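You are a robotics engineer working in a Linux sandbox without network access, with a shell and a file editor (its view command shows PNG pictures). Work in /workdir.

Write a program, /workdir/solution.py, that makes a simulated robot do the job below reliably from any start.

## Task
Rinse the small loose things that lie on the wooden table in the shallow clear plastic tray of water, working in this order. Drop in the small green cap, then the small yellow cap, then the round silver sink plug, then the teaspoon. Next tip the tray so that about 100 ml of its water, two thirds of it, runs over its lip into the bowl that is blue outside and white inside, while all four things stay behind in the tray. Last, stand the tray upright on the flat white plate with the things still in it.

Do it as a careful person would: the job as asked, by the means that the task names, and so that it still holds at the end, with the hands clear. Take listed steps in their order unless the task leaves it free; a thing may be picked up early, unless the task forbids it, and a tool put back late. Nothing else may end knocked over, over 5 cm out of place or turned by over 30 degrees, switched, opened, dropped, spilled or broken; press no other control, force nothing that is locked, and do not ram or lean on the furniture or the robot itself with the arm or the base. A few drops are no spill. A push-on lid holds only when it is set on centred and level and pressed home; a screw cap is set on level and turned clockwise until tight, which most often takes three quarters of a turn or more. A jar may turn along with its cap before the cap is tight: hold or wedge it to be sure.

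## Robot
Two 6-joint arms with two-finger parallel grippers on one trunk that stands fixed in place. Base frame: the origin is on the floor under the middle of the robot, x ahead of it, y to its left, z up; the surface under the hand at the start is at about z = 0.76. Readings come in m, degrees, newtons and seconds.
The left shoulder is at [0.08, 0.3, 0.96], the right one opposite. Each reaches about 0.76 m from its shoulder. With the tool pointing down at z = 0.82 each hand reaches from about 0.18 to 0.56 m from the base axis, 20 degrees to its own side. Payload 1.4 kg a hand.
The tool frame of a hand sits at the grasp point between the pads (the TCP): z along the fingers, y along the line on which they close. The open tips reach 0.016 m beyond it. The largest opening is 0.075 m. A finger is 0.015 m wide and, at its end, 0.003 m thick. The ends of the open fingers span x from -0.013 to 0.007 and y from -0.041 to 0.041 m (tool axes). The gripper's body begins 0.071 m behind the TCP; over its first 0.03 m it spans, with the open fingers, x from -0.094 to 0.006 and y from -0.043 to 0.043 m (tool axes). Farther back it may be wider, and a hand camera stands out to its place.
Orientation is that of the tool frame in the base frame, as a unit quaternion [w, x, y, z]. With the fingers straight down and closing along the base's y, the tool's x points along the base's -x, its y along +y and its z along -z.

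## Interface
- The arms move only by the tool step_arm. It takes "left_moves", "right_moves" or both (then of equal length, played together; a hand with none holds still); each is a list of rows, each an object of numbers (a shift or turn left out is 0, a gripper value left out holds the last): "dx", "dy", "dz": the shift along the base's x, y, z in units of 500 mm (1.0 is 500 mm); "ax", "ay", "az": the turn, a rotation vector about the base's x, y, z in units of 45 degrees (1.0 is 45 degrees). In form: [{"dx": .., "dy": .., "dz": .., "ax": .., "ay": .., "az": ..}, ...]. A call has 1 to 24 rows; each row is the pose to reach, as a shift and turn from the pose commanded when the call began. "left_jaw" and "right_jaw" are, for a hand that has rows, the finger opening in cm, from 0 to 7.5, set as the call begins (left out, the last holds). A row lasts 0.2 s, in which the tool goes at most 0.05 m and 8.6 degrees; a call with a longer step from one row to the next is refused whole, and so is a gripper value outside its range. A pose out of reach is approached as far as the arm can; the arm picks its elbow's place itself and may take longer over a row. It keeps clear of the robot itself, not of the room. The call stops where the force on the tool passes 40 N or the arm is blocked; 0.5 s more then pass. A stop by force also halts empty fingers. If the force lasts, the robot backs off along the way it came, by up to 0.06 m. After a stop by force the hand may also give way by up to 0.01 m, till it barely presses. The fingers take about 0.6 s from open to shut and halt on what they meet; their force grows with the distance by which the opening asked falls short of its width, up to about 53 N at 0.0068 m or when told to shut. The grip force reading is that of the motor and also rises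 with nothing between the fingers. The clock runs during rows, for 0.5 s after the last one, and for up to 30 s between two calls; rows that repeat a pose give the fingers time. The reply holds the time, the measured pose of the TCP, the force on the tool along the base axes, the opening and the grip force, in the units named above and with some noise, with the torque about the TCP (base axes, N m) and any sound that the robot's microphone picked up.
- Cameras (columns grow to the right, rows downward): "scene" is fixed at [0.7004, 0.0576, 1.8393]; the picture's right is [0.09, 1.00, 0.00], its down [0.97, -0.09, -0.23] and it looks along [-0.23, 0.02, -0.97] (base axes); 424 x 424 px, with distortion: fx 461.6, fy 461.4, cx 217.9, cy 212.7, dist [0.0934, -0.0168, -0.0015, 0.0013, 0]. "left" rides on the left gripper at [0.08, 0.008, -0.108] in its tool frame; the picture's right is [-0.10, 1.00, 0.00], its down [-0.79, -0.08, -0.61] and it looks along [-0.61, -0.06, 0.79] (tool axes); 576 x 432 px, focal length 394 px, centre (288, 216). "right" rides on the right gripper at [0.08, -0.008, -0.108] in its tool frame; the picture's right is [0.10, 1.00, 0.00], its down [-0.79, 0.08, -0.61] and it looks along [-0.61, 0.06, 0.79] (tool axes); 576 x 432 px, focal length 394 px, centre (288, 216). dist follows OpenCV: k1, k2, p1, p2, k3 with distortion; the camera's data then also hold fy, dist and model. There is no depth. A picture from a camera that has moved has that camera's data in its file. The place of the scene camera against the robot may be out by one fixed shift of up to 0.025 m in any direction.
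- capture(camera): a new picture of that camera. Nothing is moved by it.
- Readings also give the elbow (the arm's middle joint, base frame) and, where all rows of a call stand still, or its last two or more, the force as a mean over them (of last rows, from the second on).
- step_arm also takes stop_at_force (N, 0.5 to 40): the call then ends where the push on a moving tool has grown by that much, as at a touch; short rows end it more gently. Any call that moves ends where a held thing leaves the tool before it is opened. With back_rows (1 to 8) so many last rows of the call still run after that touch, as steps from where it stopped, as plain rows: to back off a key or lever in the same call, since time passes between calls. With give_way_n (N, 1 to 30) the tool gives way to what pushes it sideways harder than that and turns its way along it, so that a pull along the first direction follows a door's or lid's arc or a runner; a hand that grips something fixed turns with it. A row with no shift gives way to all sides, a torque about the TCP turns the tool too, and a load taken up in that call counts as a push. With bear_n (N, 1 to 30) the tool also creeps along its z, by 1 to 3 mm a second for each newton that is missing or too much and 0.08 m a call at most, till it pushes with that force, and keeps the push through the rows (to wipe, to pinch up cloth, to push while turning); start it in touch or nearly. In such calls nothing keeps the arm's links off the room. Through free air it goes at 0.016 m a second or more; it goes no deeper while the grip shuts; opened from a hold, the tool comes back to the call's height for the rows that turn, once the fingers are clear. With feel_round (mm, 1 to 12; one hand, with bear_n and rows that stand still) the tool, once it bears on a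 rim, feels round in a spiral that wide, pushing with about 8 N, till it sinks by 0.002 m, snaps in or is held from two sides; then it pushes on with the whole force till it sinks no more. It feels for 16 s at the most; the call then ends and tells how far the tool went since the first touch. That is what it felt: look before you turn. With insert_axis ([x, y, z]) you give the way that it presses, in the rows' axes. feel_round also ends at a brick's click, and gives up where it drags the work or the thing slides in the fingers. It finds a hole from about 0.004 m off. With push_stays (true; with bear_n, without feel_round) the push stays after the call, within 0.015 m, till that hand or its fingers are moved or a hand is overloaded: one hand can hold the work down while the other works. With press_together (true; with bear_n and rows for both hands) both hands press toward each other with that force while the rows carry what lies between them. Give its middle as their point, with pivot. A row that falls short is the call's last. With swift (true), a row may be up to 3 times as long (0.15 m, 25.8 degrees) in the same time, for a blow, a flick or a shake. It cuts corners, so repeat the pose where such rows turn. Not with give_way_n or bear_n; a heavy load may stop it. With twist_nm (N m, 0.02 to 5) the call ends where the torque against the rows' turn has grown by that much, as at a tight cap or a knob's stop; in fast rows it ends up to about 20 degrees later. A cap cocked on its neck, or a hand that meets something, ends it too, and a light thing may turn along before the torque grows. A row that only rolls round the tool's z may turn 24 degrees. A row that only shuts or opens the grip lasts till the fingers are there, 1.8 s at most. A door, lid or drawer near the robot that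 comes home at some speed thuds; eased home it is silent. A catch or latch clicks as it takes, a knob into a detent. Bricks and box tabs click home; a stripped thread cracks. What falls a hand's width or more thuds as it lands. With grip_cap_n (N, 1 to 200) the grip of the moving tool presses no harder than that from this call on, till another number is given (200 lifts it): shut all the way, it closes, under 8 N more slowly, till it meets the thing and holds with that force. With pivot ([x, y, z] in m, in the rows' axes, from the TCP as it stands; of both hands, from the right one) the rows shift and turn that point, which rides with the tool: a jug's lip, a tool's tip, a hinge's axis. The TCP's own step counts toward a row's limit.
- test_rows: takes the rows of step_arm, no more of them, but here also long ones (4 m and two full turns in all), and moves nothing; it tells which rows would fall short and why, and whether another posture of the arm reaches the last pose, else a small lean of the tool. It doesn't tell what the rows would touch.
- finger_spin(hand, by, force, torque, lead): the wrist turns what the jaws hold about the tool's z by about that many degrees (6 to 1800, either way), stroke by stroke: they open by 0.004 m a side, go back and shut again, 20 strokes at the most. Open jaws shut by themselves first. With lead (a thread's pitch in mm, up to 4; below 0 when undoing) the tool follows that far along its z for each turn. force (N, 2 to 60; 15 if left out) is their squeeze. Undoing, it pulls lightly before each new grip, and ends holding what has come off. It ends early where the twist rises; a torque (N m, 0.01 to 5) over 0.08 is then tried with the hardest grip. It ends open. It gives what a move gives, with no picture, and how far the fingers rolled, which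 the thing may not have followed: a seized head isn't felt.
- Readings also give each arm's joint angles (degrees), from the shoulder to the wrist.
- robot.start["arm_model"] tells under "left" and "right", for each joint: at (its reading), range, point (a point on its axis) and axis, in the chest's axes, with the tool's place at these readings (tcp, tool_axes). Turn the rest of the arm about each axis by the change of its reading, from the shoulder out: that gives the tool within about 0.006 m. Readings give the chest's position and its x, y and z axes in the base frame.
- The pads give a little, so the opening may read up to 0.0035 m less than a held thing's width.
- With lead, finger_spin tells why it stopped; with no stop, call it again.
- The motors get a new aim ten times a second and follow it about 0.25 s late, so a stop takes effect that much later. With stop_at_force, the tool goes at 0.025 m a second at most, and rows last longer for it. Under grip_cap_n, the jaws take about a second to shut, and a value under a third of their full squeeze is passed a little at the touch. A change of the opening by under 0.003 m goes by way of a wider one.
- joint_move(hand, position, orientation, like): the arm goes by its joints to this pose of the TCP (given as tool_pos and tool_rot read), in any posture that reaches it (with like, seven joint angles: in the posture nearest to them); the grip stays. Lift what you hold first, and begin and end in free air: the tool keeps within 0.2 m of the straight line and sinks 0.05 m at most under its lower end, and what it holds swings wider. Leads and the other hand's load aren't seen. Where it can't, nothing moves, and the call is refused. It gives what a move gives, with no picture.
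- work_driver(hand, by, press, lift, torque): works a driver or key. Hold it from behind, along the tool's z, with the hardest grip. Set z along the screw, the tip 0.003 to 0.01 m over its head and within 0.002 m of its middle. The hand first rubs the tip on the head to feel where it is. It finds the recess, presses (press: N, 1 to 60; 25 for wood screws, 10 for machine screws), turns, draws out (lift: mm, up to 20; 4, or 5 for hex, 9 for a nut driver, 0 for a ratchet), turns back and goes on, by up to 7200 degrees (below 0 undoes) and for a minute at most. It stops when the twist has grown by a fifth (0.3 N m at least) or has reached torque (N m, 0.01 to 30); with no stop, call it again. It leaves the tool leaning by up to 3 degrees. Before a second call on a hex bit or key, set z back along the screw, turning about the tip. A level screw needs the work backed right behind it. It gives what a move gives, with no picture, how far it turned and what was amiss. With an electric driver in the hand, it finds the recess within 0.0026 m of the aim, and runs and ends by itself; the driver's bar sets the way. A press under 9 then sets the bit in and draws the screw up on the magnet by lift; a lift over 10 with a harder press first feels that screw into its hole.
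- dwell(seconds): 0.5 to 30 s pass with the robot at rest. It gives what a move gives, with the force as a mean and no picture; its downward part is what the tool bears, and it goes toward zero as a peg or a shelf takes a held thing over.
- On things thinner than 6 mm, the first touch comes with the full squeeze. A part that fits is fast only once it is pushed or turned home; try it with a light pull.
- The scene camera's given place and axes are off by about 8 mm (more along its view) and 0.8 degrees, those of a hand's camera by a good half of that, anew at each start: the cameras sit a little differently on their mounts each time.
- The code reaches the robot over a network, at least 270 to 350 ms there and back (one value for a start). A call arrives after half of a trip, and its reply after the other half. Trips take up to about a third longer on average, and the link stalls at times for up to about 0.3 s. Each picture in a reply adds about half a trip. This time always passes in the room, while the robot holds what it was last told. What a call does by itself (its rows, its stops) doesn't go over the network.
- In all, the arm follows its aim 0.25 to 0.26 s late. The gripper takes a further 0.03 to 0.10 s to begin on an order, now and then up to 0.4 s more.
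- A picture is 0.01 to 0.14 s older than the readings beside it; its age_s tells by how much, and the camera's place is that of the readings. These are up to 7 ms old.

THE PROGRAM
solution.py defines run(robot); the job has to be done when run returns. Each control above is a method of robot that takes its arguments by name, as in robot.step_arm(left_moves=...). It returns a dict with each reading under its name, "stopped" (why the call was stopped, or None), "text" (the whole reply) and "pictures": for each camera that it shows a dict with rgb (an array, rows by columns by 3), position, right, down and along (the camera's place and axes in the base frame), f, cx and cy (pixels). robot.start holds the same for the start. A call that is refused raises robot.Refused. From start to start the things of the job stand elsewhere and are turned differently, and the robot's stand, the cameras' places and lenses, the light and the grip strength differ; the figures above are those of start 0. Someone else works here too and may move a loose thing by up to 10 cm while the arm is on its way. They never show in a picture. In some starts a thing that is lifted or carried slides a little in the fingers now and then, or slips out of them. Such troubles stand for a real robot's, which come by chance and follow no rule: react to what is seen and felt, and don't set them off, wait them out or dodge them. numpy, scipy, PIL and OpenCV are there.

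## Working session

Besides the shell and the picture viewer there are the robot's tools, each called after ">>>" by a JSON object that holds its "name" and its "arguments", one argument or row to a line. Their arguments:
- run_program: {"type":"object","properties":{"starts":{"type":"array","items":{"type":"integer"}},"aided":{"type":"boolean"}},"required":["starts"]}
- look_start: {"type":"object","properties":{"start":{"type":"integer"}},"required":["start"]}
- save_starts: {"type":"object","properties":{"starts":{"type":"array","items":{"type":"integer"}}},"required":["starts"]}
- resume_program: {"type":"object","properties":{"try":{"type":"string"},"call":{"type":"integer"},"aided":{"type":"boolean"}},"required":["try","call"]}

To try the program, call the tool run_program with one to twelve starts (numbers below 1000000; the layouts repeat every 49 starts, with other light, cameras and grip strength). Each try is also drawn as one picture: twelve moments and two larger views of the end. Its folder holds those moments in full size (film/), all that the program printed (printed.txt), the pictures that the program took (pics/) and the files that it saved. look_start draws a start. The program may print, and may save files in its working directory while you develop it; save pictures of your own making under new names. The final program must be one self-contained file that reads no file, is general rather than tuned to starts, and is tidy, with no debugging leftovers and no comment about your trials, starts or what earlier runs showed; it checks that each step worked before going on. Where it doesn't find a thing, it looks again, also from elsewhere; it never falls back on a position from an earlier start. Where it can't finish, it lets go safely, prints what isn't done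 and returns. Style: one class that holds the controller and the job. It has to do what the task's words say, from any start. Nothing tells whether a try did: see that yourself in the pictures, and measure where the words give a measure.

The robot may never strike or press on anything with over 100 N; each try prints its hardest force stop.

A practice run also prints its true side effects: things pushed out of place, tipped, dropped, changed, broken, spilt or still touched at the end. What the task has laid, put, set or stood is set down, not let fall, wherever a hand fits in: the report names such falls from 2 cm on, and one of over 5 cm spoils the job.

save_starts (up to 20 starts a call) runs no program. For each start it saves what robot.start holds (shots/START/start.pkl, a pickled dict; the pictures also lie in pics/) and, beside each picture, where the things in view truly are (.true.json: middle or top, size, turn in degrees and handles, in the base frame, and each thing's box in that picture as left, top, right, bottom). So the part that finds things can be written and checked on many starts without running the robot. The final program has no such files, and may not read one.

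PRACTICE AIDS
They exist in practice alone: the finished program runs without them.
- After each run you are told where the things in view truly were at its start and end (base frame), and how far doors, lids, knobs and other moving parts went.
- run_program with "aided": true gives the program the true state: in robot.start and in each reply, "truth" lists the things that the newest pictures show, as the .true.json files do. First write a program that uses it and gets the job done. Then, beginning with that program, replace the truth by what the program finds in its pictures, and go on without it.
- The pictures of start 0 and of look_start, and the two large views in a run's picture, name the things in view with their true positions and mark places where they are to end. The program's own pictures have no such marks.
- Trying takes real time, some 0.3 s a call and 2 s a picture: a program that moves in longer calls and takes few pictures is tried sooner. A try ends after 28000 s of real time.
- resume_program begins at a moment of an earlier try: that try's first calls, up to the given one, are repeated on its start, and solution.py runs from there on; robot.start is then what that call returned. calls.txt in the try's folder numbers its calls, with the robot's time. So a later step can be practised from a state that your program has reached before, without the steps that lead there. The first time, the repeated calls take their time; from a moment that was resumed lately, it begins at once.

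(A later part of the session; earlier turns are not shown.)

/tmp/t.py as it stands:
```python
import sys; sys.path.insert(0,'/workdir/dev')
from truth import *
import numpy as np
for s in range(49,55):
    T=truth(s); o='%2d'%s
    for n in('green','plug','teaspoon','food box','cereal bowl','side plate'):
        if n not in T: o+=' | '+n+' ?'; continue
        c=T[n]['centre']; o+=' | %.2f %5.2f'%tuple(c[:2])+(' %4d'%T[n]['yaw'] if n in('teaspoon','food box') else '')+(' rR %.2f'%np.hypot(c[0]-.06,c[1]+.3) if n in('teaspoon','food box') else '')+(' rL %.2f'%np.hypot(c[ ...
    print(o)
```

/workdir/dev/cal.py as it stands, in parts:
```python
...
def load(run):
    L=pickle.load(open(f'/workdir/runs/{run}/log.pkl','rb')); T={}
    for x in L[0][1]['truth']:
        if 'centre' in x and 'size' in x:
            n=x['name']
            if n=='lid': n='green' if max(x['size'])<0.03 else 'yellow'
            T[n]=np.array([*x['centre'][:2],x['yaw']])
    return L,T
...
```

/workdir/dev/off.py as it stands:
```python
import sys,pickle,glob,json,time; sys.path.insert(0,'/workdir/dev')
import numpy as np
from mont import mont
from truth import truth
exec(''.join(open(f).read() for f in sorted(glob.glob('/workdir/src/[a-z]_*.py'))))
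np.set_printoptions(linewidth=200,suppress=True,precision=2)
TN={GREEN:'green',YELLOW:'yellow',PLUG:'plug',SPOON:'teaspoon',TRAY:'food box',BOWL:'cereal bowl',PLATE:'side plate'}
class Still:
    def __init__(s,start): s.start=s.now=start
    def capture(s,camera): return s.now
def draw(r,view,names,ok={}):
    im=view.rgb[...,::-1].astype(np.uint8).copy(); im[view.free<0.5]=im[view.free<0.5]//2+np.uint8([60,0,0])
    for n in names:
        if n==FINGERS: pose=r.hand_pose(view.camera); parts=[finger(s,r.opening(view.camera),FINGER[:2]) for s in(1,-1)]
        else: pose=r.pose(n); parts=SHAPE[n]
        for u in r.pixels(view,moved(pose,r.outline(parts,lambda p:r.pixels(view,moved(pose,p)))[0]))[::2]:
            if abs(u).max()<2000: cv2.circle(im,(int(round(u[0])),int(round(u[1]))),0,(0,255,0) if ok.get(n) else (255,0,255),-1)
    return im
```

View /workdir/start0/pics/000_scene.png

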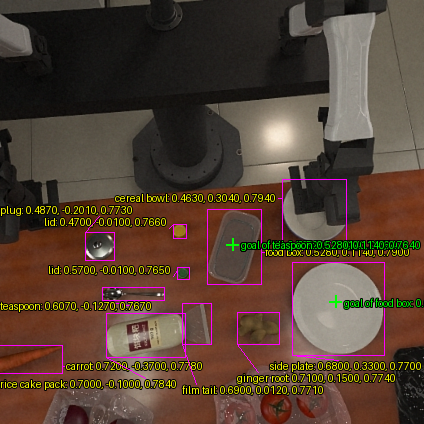

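```bash
cd /workdir; sed -i 's/range(49,55)/range(40)/; s/for n in(.green.,.plug./for n in("green","yellow","plug"/' /tmp/t.py; python3 /tmp/t.py; cat dev/truth.py; cat dev/base.py; ls runs/010_start6 runs/010_start6/*; cat runs/010_start6/out.txt
```

```text
 0 | 0.57 -0.01 | 0.47 -0.01 | 0.49 -0.20 | 0.61 -0.13  -96 rR 0.57 | 0.53  0.11  -22 rR 0.62 rL 0.50 | 0.46  0.30 | 0.68  0.33 rL 0.62
 1 | 0.62 -0.06 | 0.52 -0.06 | 0.51 -0.21 | 0.59 -0.25   90 rR 0.53 | 0.57  0.05  161 rR 0.62 rL 0.57 | 0.50  0.26 | 0.73  0.28 rL 0.67
 2 | 0.67 -0.11 | 0.57 -0.11 | 0.51 -0.21 | 0.67 -0.27  -35 rR 0.61 | 0.53  0.03   10 rR 0.58 rL 0.55 | 0.56  0.22 | 0.78  0.23 rL 0.72
 3 | 0.62 -0.11 | 0.52 -0.11 | 0.53 -0.34 | 0.62 -0.28   78 rR 0.56 | 0.52  0.08  -97 rR 0.60 rL 0.51 | 0.49  0.29 | 0.73  0.23 rL 0.67
 4 | 0.62 -0.06 | 0.52 -0.06 | 0.49 -0.28 | 0.64 -0.17  -88 rR 0.60 | 0.50  0.11 -107 rR 0.60 rL 0.48 | 0.48  0.34 | 0.73  0.28 rL 0.67
 5 | 0.62 -0.16 | 0.52 -0.16 | 0.50 -0.31 | 0.65 -0.33  107 rR 0.59 | 0.51 -0.02   99 rR 0.53 rL 0.55 | 0.53  0.26 | 0.73  0.18 rL 0.68
 6 | 0.57 -0.11 | 0.47 -0.11 | 0.52 -0.29 | 0.63 -0.17  -90 rR 0.58 | 0.54  0.01  -11 rR 0.57 rL 0.56 | 0.48  0.23 | 0.68  0.23 rL 0.62
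 7 | 0.62 -0.06 | 0.52 -0.06 | 0.51 -0.28 | 0.67 -0.21  -86 rR 0.62 | 0.51  0.07  -78 rR 0.58 rL 0.50 | 0.53  0.32 | 0.73  0.28 rL 0.67
 8 | 0.67 -0.11 | 0.57 -0.11 | 0.62 -0.25 | 0.71 -0.22   92 rR 0.66 | 0.55  0.01  -18 rR 0.58 rL 0.57 | 0.55  0.25 | 0.78  0.23 rL 0.72
 9 | 0.62  0.04 | 0.52  0.04 | 0.49 -0.20 | 0.61 -0.12   99 rR 0.58 | 0.50  0.22  178 rR 0.68 rL 0.45 | 0.48  0.38 | 0.73  0.38 rL 0.67
10 | 0.67 -0.11 | 0.57 -0.11 | 0.52 -0.21 | 0.67 -0.29  -97 rR 0.61 | 0.55  0.08  171 rR 0.62 rL 0.54 | 0.58  0.28 | 0.78  0.23 rL 0.72
11 | 0.62 -0.06 | 0.52 -0.06 | 0.49 -0.23 | 0.61 -0.01  177 rR 0.62 | 0.52  0.11  -17 rR 0.62 rL 0.50 | 0.50  0.32 | 0.73  0.28 rL 0.67
12 | 0.62 -0.06 | 0.52 -0.06 | 0.49 -0.20 | 0.62 -0.20  137 rR 0.56 | 0.54  0.10   15 rR 0.62 rL 0.52 | 0.49  0.28 | 0.73  0.28 rL 0.67
13 | 0.57 -0.11 | 0.47 -0.11 | 0.44 -0.18 | 0.57 -0.26  124 rR 0.51 | 0.53  0.03   33 rR 0.58 rL 0.55 | 0.49  0.25 | 0.68  0.23 rL 0.62
14 | 0.62 -0.11 | 0.52 -0.11 | 0.53 -0.29 | 0.51 -0.17   -6 rR 0.47 | 0.52  0.04  -25 rR 0.58 rL 0.53 | 0.54  0.21 | 0.73  0.23 rL 0.67
15 | 0.62 -0.06 | 0.52 -0.06 | 0.49 -0.15 | 0.61 -0.20  -57 rR 0.56 | 0.57  0.07  -30 rR 0.63 rL 0.56 | 0.51  0.26 | 0.73  0.28 rL 0.67
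16 | 0.57 -0.06 | 0.47 -0.06 | 0.44 -0.26 | 0.56 -0.15  -28 rR 0.52 | 0.50  0.10  -90 rR 0.59 rL 0.48 | 0.47  0.35 | 0.68  0.28 rL 0.62
17 | 0.62 -0.06 | 0.52 -0.06 | 0.53 -0.26 | 0.58 -0.14    0 rR 0.55 | 0.53  0.09  -58 rR 0.61 rL 0.51 | 0.51  0.34 | 0.73  0.28 rL 0.67
18 | 0.67 -0.11 | 0.57 -0.11 | 0.52 -0.28 | 0.67 -0.23 -124 rR 0.61 | 0.54  0.01    2 rR 0.57 rL 0.56 | 0.58  0.23 | 0.78  0.23 rL 0.72
19 | 0.52 -0.06 | 0.42 -0.06 | 0.38 -0.17 | 0.47 -0.24   80 rR 0.42 | 0.54  0.07   86 rR 0.61 rL 0.54 | 0.41  0.25 | 0.63  0.28 rL 0.57
20 | 0.57 -0.11 | 0.47 -0.11 | 0.42 -0.28 | 0.59 -0.23  -95 rR 0.54 | 0.53  0.02  164 rR 0.57 rL 0.55 | 0.45  0.24 | 0.67  0.22 rL 0.62
21 | 0.62 -0.06 | 0.52 -0.06 | 0.47 -0.15 | 0.60 -0.25 -138 rR 0.54 | 0.57  0.04 -162 rR 0.62 rL 0.58 | 0.51  0.26 | 0.73  0.28 rL 0.67
22 | 0.57 -0.06 | 0.47 -0.06 | 0.43 -0.25 | 0.58 -0.19 -106 rR 0.53 | 0.54  0.05  151 rR 0.59 rL 0.54 | 0.45  0.23 | 0.68  0.28 rL 0.62
23 | 0.62 -0.06 | 0.52 -0.06 | 0.51 -0.25 | 0.63 -0.19  -62 rR 0.58 | 0.53  0.08  -52 rR 0.60 rL 0.52 | 0.50  0.29 | 0.73  0.28 rL 0.67
24 | 0.67 -0.01 | 0.57 -0.01 | 0.52 -0.25 | 0.64 -0.12 -101 rR 0.61 | 0.55  0.15 -152 rR 0.67 rL 0.51 | 0.54  0.36 | 0.79  0.33 rL 0.73
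25 | 0.62 -0.06 | 0.52 -0.06 | 0.50 -0.27 | 0.61 -0.13 -169 rR 0.57 | 0.53  0.04   -7 rR 0.58 rL 0.53 | 0.50  0.24 | 0.73  0.28 rL 0.67
26 | 0.62 -0.06 | 0.52 -0.06 | 0.52 -0.15 | 0.62 -0.25  -99 rR 0.56 | 0.61  0.03 -176 rR 0.65 rL 0.61 | 0.50  0.23 | 0.73  0.28 rL 0.67
27 | 0.62 -0.06 | 0.52 -0.06 | 0.45 -0.26 | 0.58 -0.21  -77 rR 0.52 | 0.60  0.04   -9 rR 0.63 rL 0.60 | 0.51  0.25 | 0.73  0.28 rL 0.67
28 | 0.62 -0.06 | 0.52 -0.06 | 0.46 -0.25 | 0.61 -0.25   -5 rR 0.56 | 0.56  0.05 -155 rR 0.61 rL 0.56 | 0.51  0.28 | 0.73  0.27 rL 0.67
29 | 0.62 -0.16 | 0.52 -0.16 | 0.47 -0.30 | 0.60 -0.33 -142 rR 0.54 | 0.53  0.07 -159 rR 0.60 rL 0.52 | 0.49  0.29 | 0.73  0.18 rL 0.68
30 | 0.57 -0.11 | 0.47 -0.11 | 0.48 -0.34 | 0.48 -0.19   30 rR 0.43 | 0.56  0.02 -110 rR 0.59 rL 0.57 | 0.45  0.25 | 0.68  0.23 rL 0.62
31 | 0.62 -0.16 | 0.52 -0.16 | 0.46 -0.31 | 0.61 -0.35  102 rR 0.55 | 0.57 -0.04 -173 rR 0.58 rL 0.61 | 0.48  0.29 | 0.73  0.17 rL 0.68
32 | 0.62 -0.06 | 0.52 -0.06 | 0.47 -0.27 | 0.57 -0.14  157 rR 0.53 | 0.59  0.07  119 rR 0.65 rL 0.58 | 0.51  0.28 | 0.73  0.28 rL 0.67
33 | 0.62 -0.11 | 0.52 -0.11 | 0.50 -0.24 | 0.62 -0.28  119 rR 0.56 | 0.54  0.01  -20 rR 0.57 rL 0.56 | 0.50  0.33 | 0.73  0.23 rL 0.68
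34 | 0.62 -0.06 | 0.52 -0.06 | 0.51 -0.29 | 0.63 -0.27   69 rR 0.57 | 0.50  0.07   90 rR 0.58 rL 0.50 | 0.50  0.32 | 0.73  0.28 rL 0.67
35 | 0.57 -0.06 | 0.47 -0.06 | 0.41 -0.25 | 0.55 -0.16    6 rR 0.51 | 0.55  0.02  178 rR 0.58 rL 0.56 | 0.46  0.37 | 0.68  0.28 rL 0.62
36 | 0.62 -0.11 | 0.52 -0.11 | 0.47 -0.24 | 0.59 -0.30  106 rR 0.53 | 0.56  0.05  176 rR 0.61 rL 0.56 | 0.50  0.22 | 0.73  0.23 rL 0.67
37 | 0.57 -0.06 | 0.47 -0.06 | 0.41 -0.21 | 0.57 -0.17  -43 rR 0.53 | 0.52  0.07  149 rR 0.59 rL 0.51 | 0.44  0.30 | 0.68  0.28 rL 0.62
38 | 0.62 -0.06 | 0.52 -0.06 | 0.61 -0.14 | 0.61 -0.28 -140 rR 0.55 | 0.51  0.15  -18 rR 0.64 rL 0.47 | 0.53  0.40 | 0.73  0.28 rL 0.67
39 | 0.62 -0.16 | 0.52 -0.16 | 0.56 -0.34 | 0.59 -0.23  -18 rR 0.54 | 0.56 -0.04 -161 rR 0.57 rL 0.61 | 0.50  0.14 | 0.73  0.18 rL 0.68
import json,pickle,glob
def truth(s):
    out={}
    for c in ('scene','left','right'):
        for x in json.load(open(f'/workdir/shots/{s}/pics/000_{c}.true.json'))['things']:
            if 'centre' not in x or 'size' not in x: continue
            n=x['name']
            if n=='lid': n='green' if x['size'][0]<0.03 else ('yellow' if x['size'][0]<0.04 else 'lidX')
            if n=='carrot': n+=str(x['size'][0])
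            out[n]=x
    return out
import pickle, time
import numpy as np, cv2
from scipy.spatial.transform import Rotation as Rot

DOWN = np.diag([-1.0, 1.0, -1.0])
def rx(d):
    c, s = np.cos(np.radians(d)), np.sin(np.radians(d)); return np.array([[1, 0, 0], [0, c, -s], [0, s, c]])
def ry(d):
    c, s = np.cos(np.radians(d)), np.sin(np.radians(d)); return np.array([[c, 0, s], [0, 1, 0], [-s, 0, c]])
def rz(d):
    c, s = np.cos(np.radians(d)), np.sin(np.radians(d)); return np.array([[c, -s, 0], [s, c, 0], [0, 0, 1]])
def rv(w): return Rot.from_rotvec(w, degrees=True).as_matrix()
def lg(R): return Rot.from_matrix(R).as_rotvec(degrees=True)
def aim(heading, tilt, roll=0.0): return rz(heading) @ ry(-tilt) @ rz(roll) @ DOWN
SH = {'left': np.array([0.06, 0.3, 0.96]), 'right': np.array([0.06, -0.3, 0.96])}
def radial(h, p): return np.degrees(np.arctan2(p[1]-SH[h][1], p[0]-SH[h][0]))
def fk(h, q):
    R = rz(q[0]); p = SH[h]+R@[0.02, 0, 0]
    R = R@ry(q[1]); p = p+R@[0, 0, 0.264]
    R = R@ry(q[2]); p = p+R@[-0.06, 0, 0.245]
    R = R@ry(q[3]); p = p+R@[0, 0, 0.074]
    R = R@rx(q[4])@rz(q[5])
    return p+R@[0.044, 0, 0.1662], R
def ik(h, p, R):
    w = np.array(p)-R@[0.044, 0, 0.1662]-SH[h]
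    q1 = np.degrees(np.arctan2(w[1], w[0])); M = rz(-q1)@R
    q5 = np.degrees(np.arcsin(-M[1, 2])); pitch = np.degrees(np.arctan2(M[0, 2], M[2, 2])) % 360
    q6 = np.degrees(np.arctan2(M[1, 0], M[1, 1]))
    r = np.hypot(w[0], w[1])-0.02-0.074*np.sin(np.radians(pitch)); z = w[2]-0.074*np.cos(np.radians(pitch))
    a, b = 0.264, np.hypot(0.06, 0.245); c = (r*r+z*z-a*a-b*b)/(2*a*b)
    if abs(c) > 1: return None
    e = np.arccos(c); q2 = np.degrees(np.arctan2(r, z)-np.arctan2(b*np.sin(e), a+b*np.cos(e))); q3 = np.degrees(e)+13.76
    return np.array([q1, q2, q3, pitch-q2-q3, q5, q6])
def ok(h, p, R):
    q = ik(h, p, R)
    return q is not None and q[2] > 28 and abs(q[3]) < 84 and abs(q[4]) < 84 and abs(q[5]) < 114

class Base:
    def __init__(s, robot):
        s.r = robot; s.last = robot.start; s.log = [('start', robot.start, None)]
        s.truth = {}
        s.note(robot.start)
        s.cmd = {h: s.pose(h) for h in SH}
    def note(s, rep, tag=None):
        if 'left_tool_pos' in rep: s.last = rep
        if tag: s.log.append((tag, rep, dict(s.cmd)))
        for x in rep.get('truth') or []:
            if 'centre' in x and 'size' in x:
                n = x['name']
                if n == 'lid': n = 'green' if max(x['size']) < 0.03 else 'yellow'
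                s.truth[n] = x
        return rep
    def pose(s, h):
        q = s.last[h+'_tool_rot']
        return np.array(s.last[h+'_tool_pos']), Rot.from_quat([*q[1:], q[0]]).as_matrix()
    def play(s, h, poses, jaw=None, tag='move', **kw):
        while poses:
            part, poses = poses[:24], poses[24:]
            p0, R0 = s.cmd[h]
            rows = [dict(zip(('dx','dy','dz','ax','ay','az'), map(float, [*((p-p0)/0.5), *(lg(R@R0.T)/45)]))) for p, R in part]
            a = {h+'_moves': rows, **kw}
            if jaw is not None: a[h+'_jaw'] = jaw*100
            rep = s.r.step_arm(**a); s.cmd[h] = part[-1]; s.note(rep, tag)
            extra = [l for l in rep['text'].split('\n') if not l.startswith(('left', 'right', 'chest', 't:'))]
            if extra: print('   !!', extra)
            if rep['stopped']: print('stopped', rep['stopped']); s.cmd[h] = s.pose(h); break
        return rep
    def say(s, h, tag, p=None, R=None):
        rep = s.last; p1, R1 = s.pose(h)
        if p is None: p, R = s.cmd[h]
        print('%s %s t=%.1f at'%(tag, h[0], rep['t']), np.round(p1, 4), 'err', np.round((p1-p)*1000, 1), np.round(lg(R1@R.T), 1), 'F', rep[h+'_wrist_force'], 'T', rep[h+'_torque'], 'open', rep[h+'_opening'], rep[h+'_grasp_force'])
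    def move(s, h, p, R=None, jaw=None, step=0.04, turn=7.0, hold=1, tag='move', fix=0, quiet=False, **kw):
        p0, R0 = s.cmd[h]; p = np.array(p, float)
        if R is None: R = R0
        d = p-p0; w = lg(R@R0.T)
        n = int(max(1, np.ceil(1.2*np.linalg.norm(d)/step), np.ceil(1.2*np.linalg.norm(w)/turn)))
        u = np.arange(1, n+1)/n; fr = list(0.5*u+0.5*(3*u*u-2*u**3))+[1.0]*hold
        rep = s.play(h, [(p0+d*f, rv(w*f)@R0) for f in fr], jaw, tag, **kw)
        if not quiet: s.say(h, tag, p, R)
        for i in range(fix):
            if rep['stopped']: break
            p1, R1 = s.pose(h); pc, Rc = s.cmd[h]
            rep = s.play(h, [(pc+p-p1, R@R1.T@Rc)]*2, None, tag)
            if not quiet and i == fix-1: s.say(h, '  fix', p, R)
        return rep
    def by(s, h, d, **kw): return s.move(h, s.cmd[h][0]+d, **kw)
    def cap(s, c, tag='cap'):
        return s.note(s.r.capture(camera=c), tag)
    def save(s):
        pickle.dump([(t, dict(r), c) for t, r, c in s.log], open('log.pkl', 'wb'))
    def tell(s, *names):
        for n in names:
            x = s.truth[n]; print('      ', n, {k: v for k, v in x.items() if k not in ('name', 'size')})
runs/010_start6/calls.txt
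runs/010_start6/film.png
runs/010_start6/log.pkl
runs/010_start6/out.txt
runs/010_start6/printed.txt
runs/010_start6/solution.py

runs/010_start6:
calls.txt
film
film.png
log.pkl
out.txt
pics
printed.txt
solution.py

runs/010_start6/film:
00_0s.png
01_10s.png
02_32s.png
03_44s.png
04_58s.png
05_76s.png
06_88s.png
07_107s.png
08_120s.png
09_137s.png
10_161s.png
11_162s.png

runs/010_start6/pics:
063_left.json
063_left.png
068_left.json
068_left.png
072_left.json
072_left.png
076_left.json
076_left.png
081_left.json
081_left.png
085_left.json
085_left.png
086_right.json
086_right.png
090_left.json
090_left.png
091_right.json
091_right.png
093_left.json
093_left.png
095_right.json
095_right.png
097_left.json
097_left.png
098_right.json
098_right.png
099_scene.json
099_scene.png
104_scene.json
104_scene.png
105_left.json
105_left.png
move r t=92.2 at [ 0.4233 -0.1495  0.9257] err [3.6 1.8 8.3] [ 0.5 -0.4 -0.5] F [3.8, 1.2, 0.5] T [0.0, -0.03, -0.07] open 0.075 0.1
move r t=94.6 at [ 0.3602 -0.1805  0.9577] err [1.1 1.5 9.2] [ 0.6  0.3 -0.5] F [1.0, 1.2, -1.3] T [-0.02, -0.02, -0.03] open 0.075 0.1
hold 8 l t=96.9 at [0.4647 0.0323 0.8633] err [ 0.4  0.5 -7. ] [ 0.7  0.7 -0.1] F [5.8, -2.1, -0.9] T [0.02, -0.03, 0.06] open 0.0283 0.0
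       food box {'centre': [0.534, 0.01, 0.79], 'yaw': -12.0, 'tilt': 0, 'foot_top_z': [0.76, 0.821]}
       plug {'centre': [0.51, 0.014, 0.786], 'yaw': -44.0, 'tilt': 16, 'foot_top_z': [0.76, 0.812], 'handles': [[0.507, 0.014, 0.795]]}
hold 18 l t=102.6 at [0.4631 0.0313 0.7979] err [-1.1  0.  -1.9] [-0.1  0.2 -0.3] F [1.9, -0.9, 0.8] T [0.05, -0.03, -0.01] open 0.0283 0.0
       food box {'centre': [0.534, 0.01, 0.79], 'yaw': -12.0, 'tilt': 0, 'foot_top_z': [0.76, 0.821]}
       plug {'centre': [0.51, 0.014, 0.786], 'yaw': -44.0, 'tilt': 16, 'foot_top_z': [0.76, 0.812], 'handles': [[0.507, 0.014, 0.795]]}
jaw l t=104.7 at [0.4633 0.0306 0.7972] err [ 3.4 -1.6  1.5] [-0.  -0.4 -0.9] F [0.3, -0.5, 0.0] T [0.03, -0.01, -0.03] open 0.0122 0.1
jaw l t=106.8 at [0.4628 0.0302 0.7971] err [ 2.9 -2.   1.4] [-0.2 -0.3 -0.6] F [-0.1, 0.0, 0.7] T [0.12, 0.04, -0.06] open 0.0064 49.9
hold 46 l t=110.5 at [0.4481 0.0394 0.8135] err [-16.2   7.9 -26.6] [2.3 4.9 0. ] F [1.3, 0.3, -5.0] T [0.02, 0.19, -0.01] open 0.0062 50.5
       food box {'centre': [0.518, 0.021, 0.802], 'yaw': -11.0, 'tilt': 3, 'foot_top_z': [0.767, 0.836]}
       plug {'centre': [0.493, 0.025, 0.798], 'yaw': -42.0, 'tilt': 14, 'foot_top_z': [0.773, 0.823], 'handles': [[0.491, 0.025, 0.807]]}
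hold 56 l t=113.2 at [0.4635 0.0325 0.8378] err [-0.8  1.  -2.3] [0.5 0.6 0.1] F [-0.6, 0.3, -5.3] T [0.02, 0.19, 0.0] open 0.0062 50.3
       food box {'centre': [0.534, 0.014, 0.832], 'yaw': -11.0, 'tilt': 2, 'foot_top_z': [0.798, 0.866]}
       plug {'centre': [0.51, 0.018, 0.827], 'yaw': -42.0, 'tilt': 18, 'foot_top_z': [0.799, 0.855], 'handles': [[0.507, 0.018, 0.836]]}
hold 68 l t=116.1 at [0.469  0.03   0.8966] err [ 4.7 -2.   1.2] [-0.2 -0.6 -0.2] F [4.2, -2.9, -3.7] T [0.03, 0.23, -0.01] open 0.0062 49.5
       food box {'centre': [0.539, 0.011, 0.893], 'yaw': -11.0, 'tilt': 4, 'foot_top_z': [0.858, 0.929]}
       plug {'centre': [0.515, 0.015, 0.887], 'yaw': -43.0, 'tilt': 20, 'foot_top_z': [0.859, 0.916], 'handles': [[0.512, 0.015, 0.896]]}
hold 83 l t=119.8 at [0.4289 0.0459 0.901 ] err [ 1.8 -3.5  5.6] [-1.2 -0.2 -0.8] F [0.1, 1.5, -3.9] T [-0.13, 0.16, -0.08] open 0.0062 50.0
       food box {'centre': [0.492, 0.077, 0.898], 'yaw': 30.0, 'tilt': 3, 'foot_top_z': [0.863, 0.934]}
       plug {'centre': [0.471, 0.064, 0.893], 'yaw': -1.0, 'tilt': 19, 'foot_top_z': [0.865, 0.921], 'handles': [[0.469, 0.062, 0.901]]}
hold 98 l t=123.6 at [0.4364 0.0795 0.9077] err [ 1.3 -7.9 10.9] [-2.4 -2.2 -0.4] F [-2.6, 2.0, -2.3] T [-0.22, 0.06, -0.06] open 0.0062 49.9
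       food box {'centre': [0.454, 0.144, 0.902], 'yaw': 76.0, 'tilt': 3, 'foot_top_z': [0.867, 0.937]}
       plug {'centre': [0.449, 0.12, 0.897], 'yaw': 44.0, 'tilt': 17, 'foot_top_z': [0.871, 0.924], 'handles': [[0.448, 0.117, 0.906]]}
hold 111 l t=126.9 at [0.4385 0.0906 0.9139] err [ 3.2  1.4 -6.8] [1.2 0.1 0.7] F [3.9, -2.3, -2.3] T [-0.21, 0.03, 0.02] open 0.0062 49.9
       food box {'centre': [0.454, 0.153, 0.893], 'yaw': 77.0, 'tilt': 11, 'foot_top_z': [0.848, 0.938]}
       plug {'centre': [0.449, 0.128, 0.894], 'yaw': 46.0, 'tilt': 7, 'foot_top_z': [0.875, 0.912], 'handles': [[0.45, 0.128, 0.903]]}
hold 143 l t=130.0 at [0.4388 0.1028 0.9437] err [ 0.1  2.4 -0.4] [0.6 0.4 0.4] F [4.2, -2.0, -2.7] T [-0.14, 0.04, 0.03] open 0.0062 49.8
       food box {'centre': [0.453, 0.158, 0.906], 'yaw': 77.0, 'tilt': 26, 'foot_top_z': [0.842, 0.969]}
       plug {'centre': [0.45, 0.143, 0.909], 'yaw': 45.0, 'tilt': 11, 'foot_top_z': [0.888, 0.929], 'handles': [[0.451, 0.144, 0.918]]}
hold 264 l t=137.6 at [0.4415 0.1143 0.9633] err [-1.1  1.4  0.8] [-0.1  0.2 -0. ] F [2.3, -0.3, -2.7] T [-0.16, 0.07, -0.03] open 0.0062 49.6
       food box {'centre': [0.454, 0.163, 0.915], 'yaw': 77.0, 'tilt': 36, 'foot_top_z': [0.841, 0.988]}
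       plug {'centre': [0.454, 0.158, 0.914], 'yaw': 43.0, 'tilt': 21, 'foot_top_z': [0.886, 0.942], 'handles': [[0.455, 0.16, 0.922]]}
hold 349 l t=143.5 at [0.4479 0.1258 0.979 ] err [1.2 0.2 1.5] [ 0.2 -0.6  0.2] F [-2.6, 0.2, -3.5] T [-0.07, 0.02, 0.07] open 0.0062 50.0
       food box {'centre': [0.459, 0.168, 0.924], 'yaw': 76.0, 'tilt': 44, 'foot_top_z': [0.846, 1.002]}
       plug {'centre': [0.459, 0.163, 0.923], 'yaw': 41.0, 'tilt': 28, 'foot_top_z': [0.89, 0.956], 'handles': [[0.46, 0.167, 0.931]]}
hold 408 l t=148.9 at [0.4516 0.136  0.9945] err [ 1.3 -0.5  5.5] [ 0.1 -1.3 -0.1] F [-2.5, -1.5, -3.1] T [-0.05, 0.07, 0.05] open 0.006 50.5
       food box {'centre': [0.461, 0.173, 0.935], 'yaw': 76.0, 'tilt': 49, 'foot_top_z': [0.854, 1.017]}
       plug {'centre': [0.467, 0.197, 0.907], 'yaw': 13.0, 'tilt': 51, 'foot_top_z': [0.862, 0.953], 'handles': [[0.468, 0.204, 0.913]]}
hold 462 l t=154.3 at [0.4381 0.1005 0.9576] err [-0.5  0.   3.5] [-1.1  0.2 -0.4] F [-4.6, 2.0, -2.9] T [-0.11, 0.07, -0.02] open 0.006 49.9
       food box {'centre': [0.454, 0.157, 0.919], 'yaw': 76.0, 'tilt': 27, 'foot_top_z': [0.855, 0.983]}
       plug {'centre': [0.462, 0.19, 0.902], 'yaw': 22.0, 'tilt': 28, 'foot_top_z': [0.868, 0.937], 'handles': [[0.463, 0.194, 0.91]]}
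hold 493 l t=158.0 at [0.4346 0.0859 0.9002] err [-0.5 -1.6 -0.7] [-0.8  0.5 -0.1] F [-4.9, 4.2, -2.7] T [-0.22, 0.07, -0.05] open 0.006 49.5
       food box {'centre': [0.453, 0.153, 0.896], 'yaw': 76.0, 'tilt': 3, 'foot_top_z': [0.861, 0.931]}
       plug {'centre': [0.462, 0.189, 0.898], 'yaw': 26.0, 'tilt': 3, 'foot_top_z': [0.882, 0.914], 'handles': [[0.462, 0.189, 0.907]]}
hold 506 l t=161.2 at [0.4893 0.0581 0.8937] err [-3.9  0.2 -0.8] [1.  0.6 0.4] F [-4.4, 2.6, -2.1] T [-0.08, 0.08, 0.03] open 0.006 49.8
       food box {'centre': [0.544, 0.1, 0.892], 'yaw': 41.0, 'tilt': 4, 'foot_top_z': [0.855, 0.929]}
       plug {'centre': [0.571, 0.125, 0.895], 'yaw': -9.0, 'tilt': 4, 'foot_top_z': [0.878, 0.911], 'handles': [[0.57, 0.124, 0.904]]}
```

```bash
cd /workdir; python3 -c "
import json,glob
f=glob.glob('shots/6/pics/*scene*.true.json')[0]
for t in json.load(open(f)) if isinstance(json.load(open(f)),list) else json.load(open(f)).items(): print(t)
"; cat dev/show.py dev/mont.py
```

```text
('time_s', 0.0)
('things', [{'name': 'lid', 'centre': [0.57, -0.11, 0.765], 'size': [0.027, 0.027, 0.011], 'yaw': -180.0, 'tilt': 0, 'foot_top_z': [0.76, 0.771], 'box': [184, 269, 195, 281]}, {'name': 'food box', 'top': [0.535, 0.011, 0.764], 'size': [0.13, 0.058], 'yaw': -11.0}, {'name': 'lid', 'centre': [0.47, -0.11, 0.766], 'size': [0.032, 0.032, 0.013], 'yaw': -180.0, 'tilt': 0, 'foot_top_z': [0.76, 0.773], 'box': [172, 228, 185, 241]}, {'name': 'plug', 'centre': [0.518, -0.288, 0.773], 'size': [0.068, 0.068, 0.027], 'yaw': -53.0, 'tilt': 0, 'foot_top_z': [0.76, 0.787], 'handles': [[0.518, -0.288, 0.782]], 'box': [97, 259, 127, 288]}, {'name': 'teaspoon', 'centre': [0.628, -0.172, 0.767], 'size': [0.14, 0.029, 0.014], 'yaw': -90.0, 'tilt': 0, 'foot_top_z': [0.76, 0.774],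 'handles': [[0.628, -0.153, 0.767]], 'box': [141, 297, 199, 318]}, {'name': 'food box', 'centre': [0.535, 0.011, 0.79], 'size': [0.162, 0.09, 0.061], 'yaw': -11.0, 'tilt': 0, 'foot_top_z': [0.76, 0.821], 'box': [214, 209, 257, 282]}, {'name': 'cereal bowl', 'centre': [0.476, 0.233, 0.794], 'size': [0.15, 0.148, 0.068], 'yaw': 171.0, 'tilt': 0, 'foot_top_z': [0.76, 0.828], 'box': [289, 163, 355, 227]}, {'name': 'side plate', 'centre': [0.68, 0.23, 0.77], 'size': [0.2, 0.197, 0.02], 'yaw': -180.0, 'tilt': 0, 'foot_top_z': [0.76, 0.78], 'box': [299, 239, 387, 327]}, {'name': 'rice cake pack', 'centre': [0.7, -0.2, 0.784], 'size': [0.074, 0.17, 0.047], 'yaw': -175.0, 'tilt': 0, 'foot_top_z': [0.76, 0.807], 'box': [127, 315, 202, 367]}, {'name': 'film tail', 'centre': [0.69, -0.088, 0.771], 'moves': 'turns', 'axis': [-1.0, -0.09, 0.0], 'pivot': [0.693, -0.116, 0.783], 'now': -0.0, 'shut_open': [0.0, -110.0], 'box': [197, 300, 228, 339]}, {'name': 'cucumber', 'centre': [0.67, 0.555, 0.783], 'size': [0.235, 0.046, 0.047], 'yaw': -88.0, 'tilt': 0, 'foot_top_z': [0.76, 0.807], 'box': [424, 244, 437, 261]}, {'name': 'carrot', 'centre': [0.72, -0.47, 0.778], 'size': [0.169, 0.034, 0.035], 'yaw': -80.0, 'tilt': 0, 'foot_top_z': [0.76, 0.795], 'box': [9, 365, 87, 409]}, {'name': 'ginger root', 'centre': [0.71, 0.05, 0.774], 'size': [0.093, 0.066, 0.028], 'yaw': -110.0, 'tilt': 0, 'foot_top_z': [0.76, 0.788], 'box': [251, 300, 292, 330]}])
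import sys,glob,os; sys.path.insert(0,'/workdir/dev')
from mont import *
# show.py run cols scale pattern...
run=glob.glob('/workdir/runs/%s*'%sys.argv[1])[0]; cols=int(sys.argv[2]); sc=float(sys.argv[3]); ims=[]
for pat in sys.argv[4:]:
    fs=sorted(glob.glob(f'{run}/pics/{pat}.png')) or sorted(glob.glob(f'{run}/{pat}.png')) or sorted(glob.glob(f'{run}/{pat}.jpg'))
    for f in fs:
        im=cv2.imread(f)
        if im.shape[:2]==(432,576): im=im[::-1,::-1]
        im=cv2.resize(im,None,fx=sc,fy=sc,interpolation=cv2.INTER_AREA if sc<1 else cv2.INTER_CUBIC)
        cv2.putText(im,os.path.basename(f)[:-4],(5,15),0,0.5,(0,255,255),1); ims.append(im)
cv2.imwrite('/workdir/dev/m.png',mont(ims,cols)); print(len(ims))
import sys,cv2,numpy as np,pickle
def mont(ims,cols):
    h=max(i.shape[0] for i in ims);w=max(i.shape[1] for i in ims)
    rows=(len(ims)+cols-1)//cols
    M=np.zeros((rows*h,cols*w,3),np.uint8)
    for k,i in enumerate(ims):
        if i.ndim==2: i=np.dstack([i]*3)
        M[k//cols*h:k//cols*h+i.shape[0],k%cols*w:k%cols*w+i.shape[1]]=i
    return M
```

```bash
cd /workdir; python3 dev/show.py 010 4 0.75 063_left 068_left 072_left 081_left 085_left 090_left 097_left 098_right 099_scene 104_scene 105_left film/09*
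```

```text
12
```

View /workdir/dev/m.png

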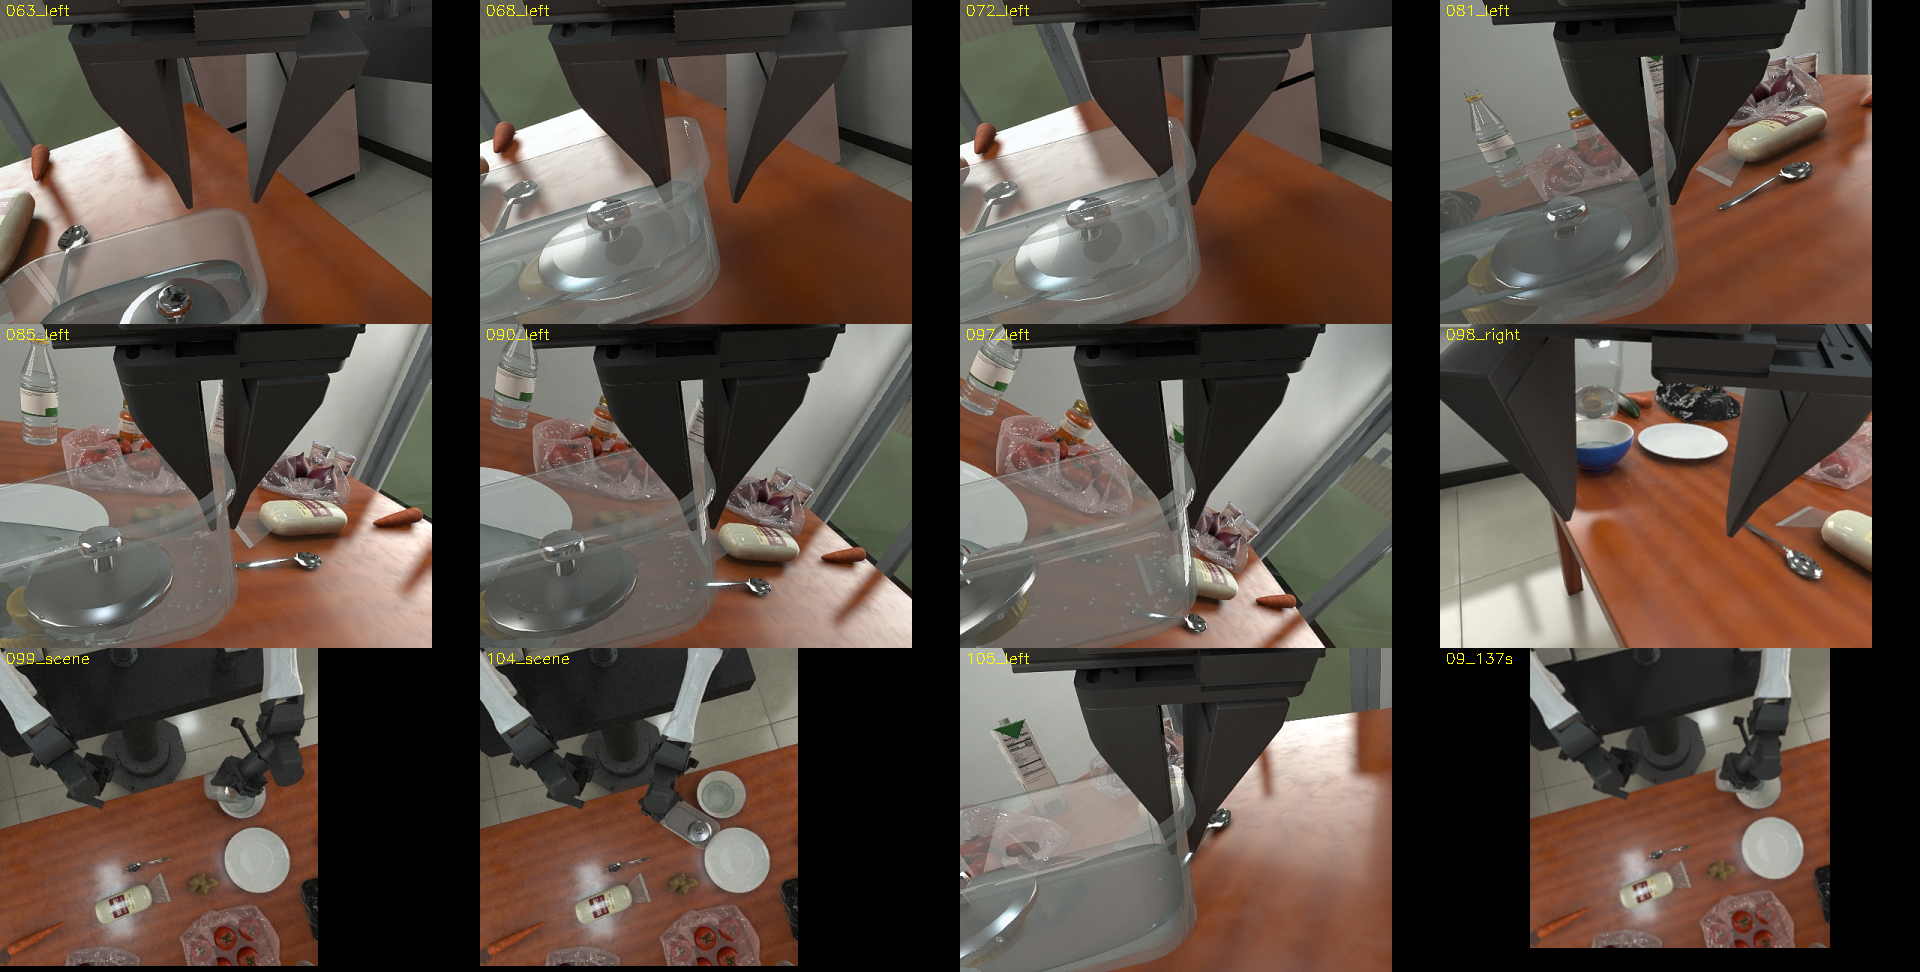

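```bash
cd /workdir; cat dev/t_track.py; sed -n '/^def run/,$p' runs/004_start0/solution.py; cat dev/dry.py; python3 -c "
import pickle
s=pickle.load(open('shots/0/start.pkl','rb'))
print(s.keys())
print([j['range'] for j in s['arm_model']['left']['joints']] if 'joints' in s['arm_model']['left'] else s['arm_model']['left'])
"
```

```text
from off import *
from cal import load
ims=[]
for run in ['004_start0','004_start6','004_start17','004_start30']:
    L,T=load(run); rb=Still(L[0][1]); r=Rinser(rb); first=True; cnt={'left':0,'right':0,'scene':0}
    for t,rep,_ in L[1:]:
        if 'left_tool_pos' in rep: r.reading=rep
        for cam in rep.get('pictures',{}):
            cnt[cam]+=1
            if cnt[cam]>8 or (cam=='scene' and not first): continue
            rb.now=rep; v=r.capture(cam); t0=time.time()
            if first:
                for n in (YELLOW,GREEN,PLATE,BOWL,TRAY,PLUG,SPOON): r.put(n,r.search(v,n)[1],NEWLY_FOUND)
                first=False
            names=list(THINGS) if cam=='scene' else [FINGERS]*(cnt[cam]<3)+list(THINGS)
            p0=r.hand_pose(cam) if cam!='scene' else np.eye(4)
            ok=r.observe(v,names)
            p1=r.hand_pose(cam) if cam!='scene' else np.eye(4)
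            print(run[4:],cam[0],' '.join(n[:2]+"%d"%min(9,ok[n]*10) if ok[n] else "XXX" if ok[n]==0 else "---" for n in names[::-1]),(p1-p0)[:3,3]*1000,rotation_of(p1@inv(p0)))
            if run.endswith(sys.argv[1]) and cnt[cam]<7: ims.append(draw(r,v,names,ok)[::-1,::-1])
    for h in SIDE: print(h,[ (r.state[r.slot[h,k]]*([1000]*3+[1]*3 if k in('base','mount') else 1)).round(1).tolist() for k in('joints','mount','base','bend')])
    E=np.array([r.pose(n)[:2,3]-T[TN[n]][:2] for n in THINGS])*1000; print('pos',(E-E.mean(0)).round(1).tolist(),[round((yaw_of(r.pose(n))-T[TN[n]][2]+90)%180-90,1) for n in(TRAY,SPOON)],time.time()-t0)
cv2.imwrite('m.png',mont(ims[:12],3))
def run(robot):
    b = Base(robot)
    rng = np.random.default_rng(1)
    try:
        b.move('left', [0.30, 0.5, 0.98], aim(35, 10))
        b.move('right', [0.30, -0.5, 0.98], aim(-35, 10))
        b.cap('scene')
        T = {k: np.array(v['centre']) for k, v in b.truth.items()}
        for h in ('right', 'left'):
            n = 0
            while n < 16:
                p = np.array([rng.uniform(0.28, 0.6), rng.uniform(-0.35, 0.1) if h == 'right' else rng.uniform(-0.05, 0.4), rng.uniform(0.89, 1.02)])
                R = rz(radial(h, p))@rx(rng.uniform(-25, 25))@aim(0, rng.uniform(-15, 40), rng.uniform(-100, 100))
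                if not ok(h, p, R): continue
                c = p+R@[0.08, 0, -0.108]; al = R@[-0.61, 0, 0.79]
                seen = 0
                for k in ('green', 'yellow', 'plug', 'cereal bowl', 'side plate', 'food box'):
                    d = R.T@(T[k]-c); z = d@[-0.61, 0, 0.79]; u = d[1]/z; v = d@[-0.79, 0, -0.61]/z
                    if z > 0 and abs(u) < 0.6 and (-0.48 < v < -0.1 or (abs(u) < 0.2 and -0.48 < v < 0.3)): seen += 1
                if seen < 4: continue
                p0, R0 = b.cmd[h]; w = lg(R@R0.T)
                if not all(ok(h, p0+(p-p0)*f, rv(w*f)@R0) for f in np.linspace(0.1, 1, 10)): continue
                n += 1
                b.move(h, p, R)
                if n % 4 == 0:
                    b.note(robot.dwell(seconds=2)); b.say(h, '   dwell')
                b.cap(h)
            s = 1 if h == 'left' else -1
            b.move(h, [0.35, 0.3*s, 0.98], aim(0, 10))
            b.move(h, [0.30, 0.5*s, 0.98], aim(35*s, 10))
        b.cap('scene')
    finally:
        b.save()
import sys,pickle,json,os; sys.path.insert(0,'/workdir')
import solution as S, numpy as np
from scipy.spatial.transform import Rotation as Rot
class Fake:
    def __init__(s,st):
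        s.start=dict(st); s.cur=dict(st)
    def step_arm(s,**k):
        for h in('left','right'):
            if h+'_moves' in k:
                p=np.array(s.cur[h+'_tool_pos']); q=s.cur[h+'_tool_rot']; R=Rot.from_quat([*q[1:],q[0]]).as_matrix()
                for r in k[h+'_moves']:
                    p1=p+0.5*np.array([r['dx'],r['dy'],r['dz']]); R1=S.rv(45*np.array([r['ax'],r['ay'],r['az']]))@R
                    if not S.ok(h,p1,R1): print('BAD',h,np.round(p1,3),S.ik(h,p1,R1),file=sys.stderr)
                q=Rot.from_matrix(R1).as_quat(); s.cur={**s.cur,h+'_tool_pos':p1,h+'_tool_rot':[q[3],*q[:3]]}
        return s.cur
    def capture(s,camera): return {'pictures':{}}
    def dwell(s,seconds): return s.cur
if sys.argv[1].isdigit():
    st=pickle.load(open(f'/workdir/shots/{sys.argv[1]}/start.pkl','rb')); st['truth']=json.load(open(f'/workdir/shots/{sys.argv[1]}/pics/000_scene.true.json'))['things']
else:
    st=[r for t,r,_ in pickle.load(open(f'/workdir/runs/{sys.argv[1]}/log.pkl','rb')) if 't' in r][-1]
os.chdir('/tmp'); S.run(Fake(st))
dict_keys(['stopped', 'text', 't', 'left_tool_pos', 'left_tool_rot', 'left_wrist_force', 'left_torque', 'left_opening', 'left_grasp_force', 'left_joint angles', 'left_elbow', 'right_tool_pos', 'right_tool_rot', 'right_wrist_force', 'right_torque', 'right_opening', 'right_grasp_force', 'right_joint angles', 'right_elbow', 'chest position', 'chest axes', 'pictures', 'arm_model'])
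{'at': [0.34, 26.67, 0.0, 93.13, 59.69, 90.04, -0.36], 'range': [[-148.0, 173.0], [-88.0, 118.0], [0.0, 0.0], [2.0, 175.0], [-88.0, 88.0], [2.0, 178.0], [-118.0, 118.0]], 'point': [[0.06, 0.3, -0.0409], [0.08, 0.2999, 0.0], [0.08, 0.2999, 0.0], [0.1985, 0.2992, 0.2359], [0.4409, 0.2977, 0.1662], [0.4811, 0.2975, 0.0926], [0.4419, 0.2978, 0.0569]], 'axis': [[0.0, 0.0, -1.0], [0.006, 1.0, 0.0], [0.0, 0.0, 0.0], [0.006, 1.0, 0.0], [0.006, 1.0, 0.0], [0.9999, -0.006, 0.0089], [-0.0089, -0.0007, 1.0]], 'slides': [False, False, False, False, False, False, False], 'tcp': [0.399, 0.2984, -0.0744], 'tool_axes': [[-0.9999, 0.0122, -0.0089], [0.0122, 0.9999, 0.0008], [0.0089, 0.0007, -1.0]]}
```

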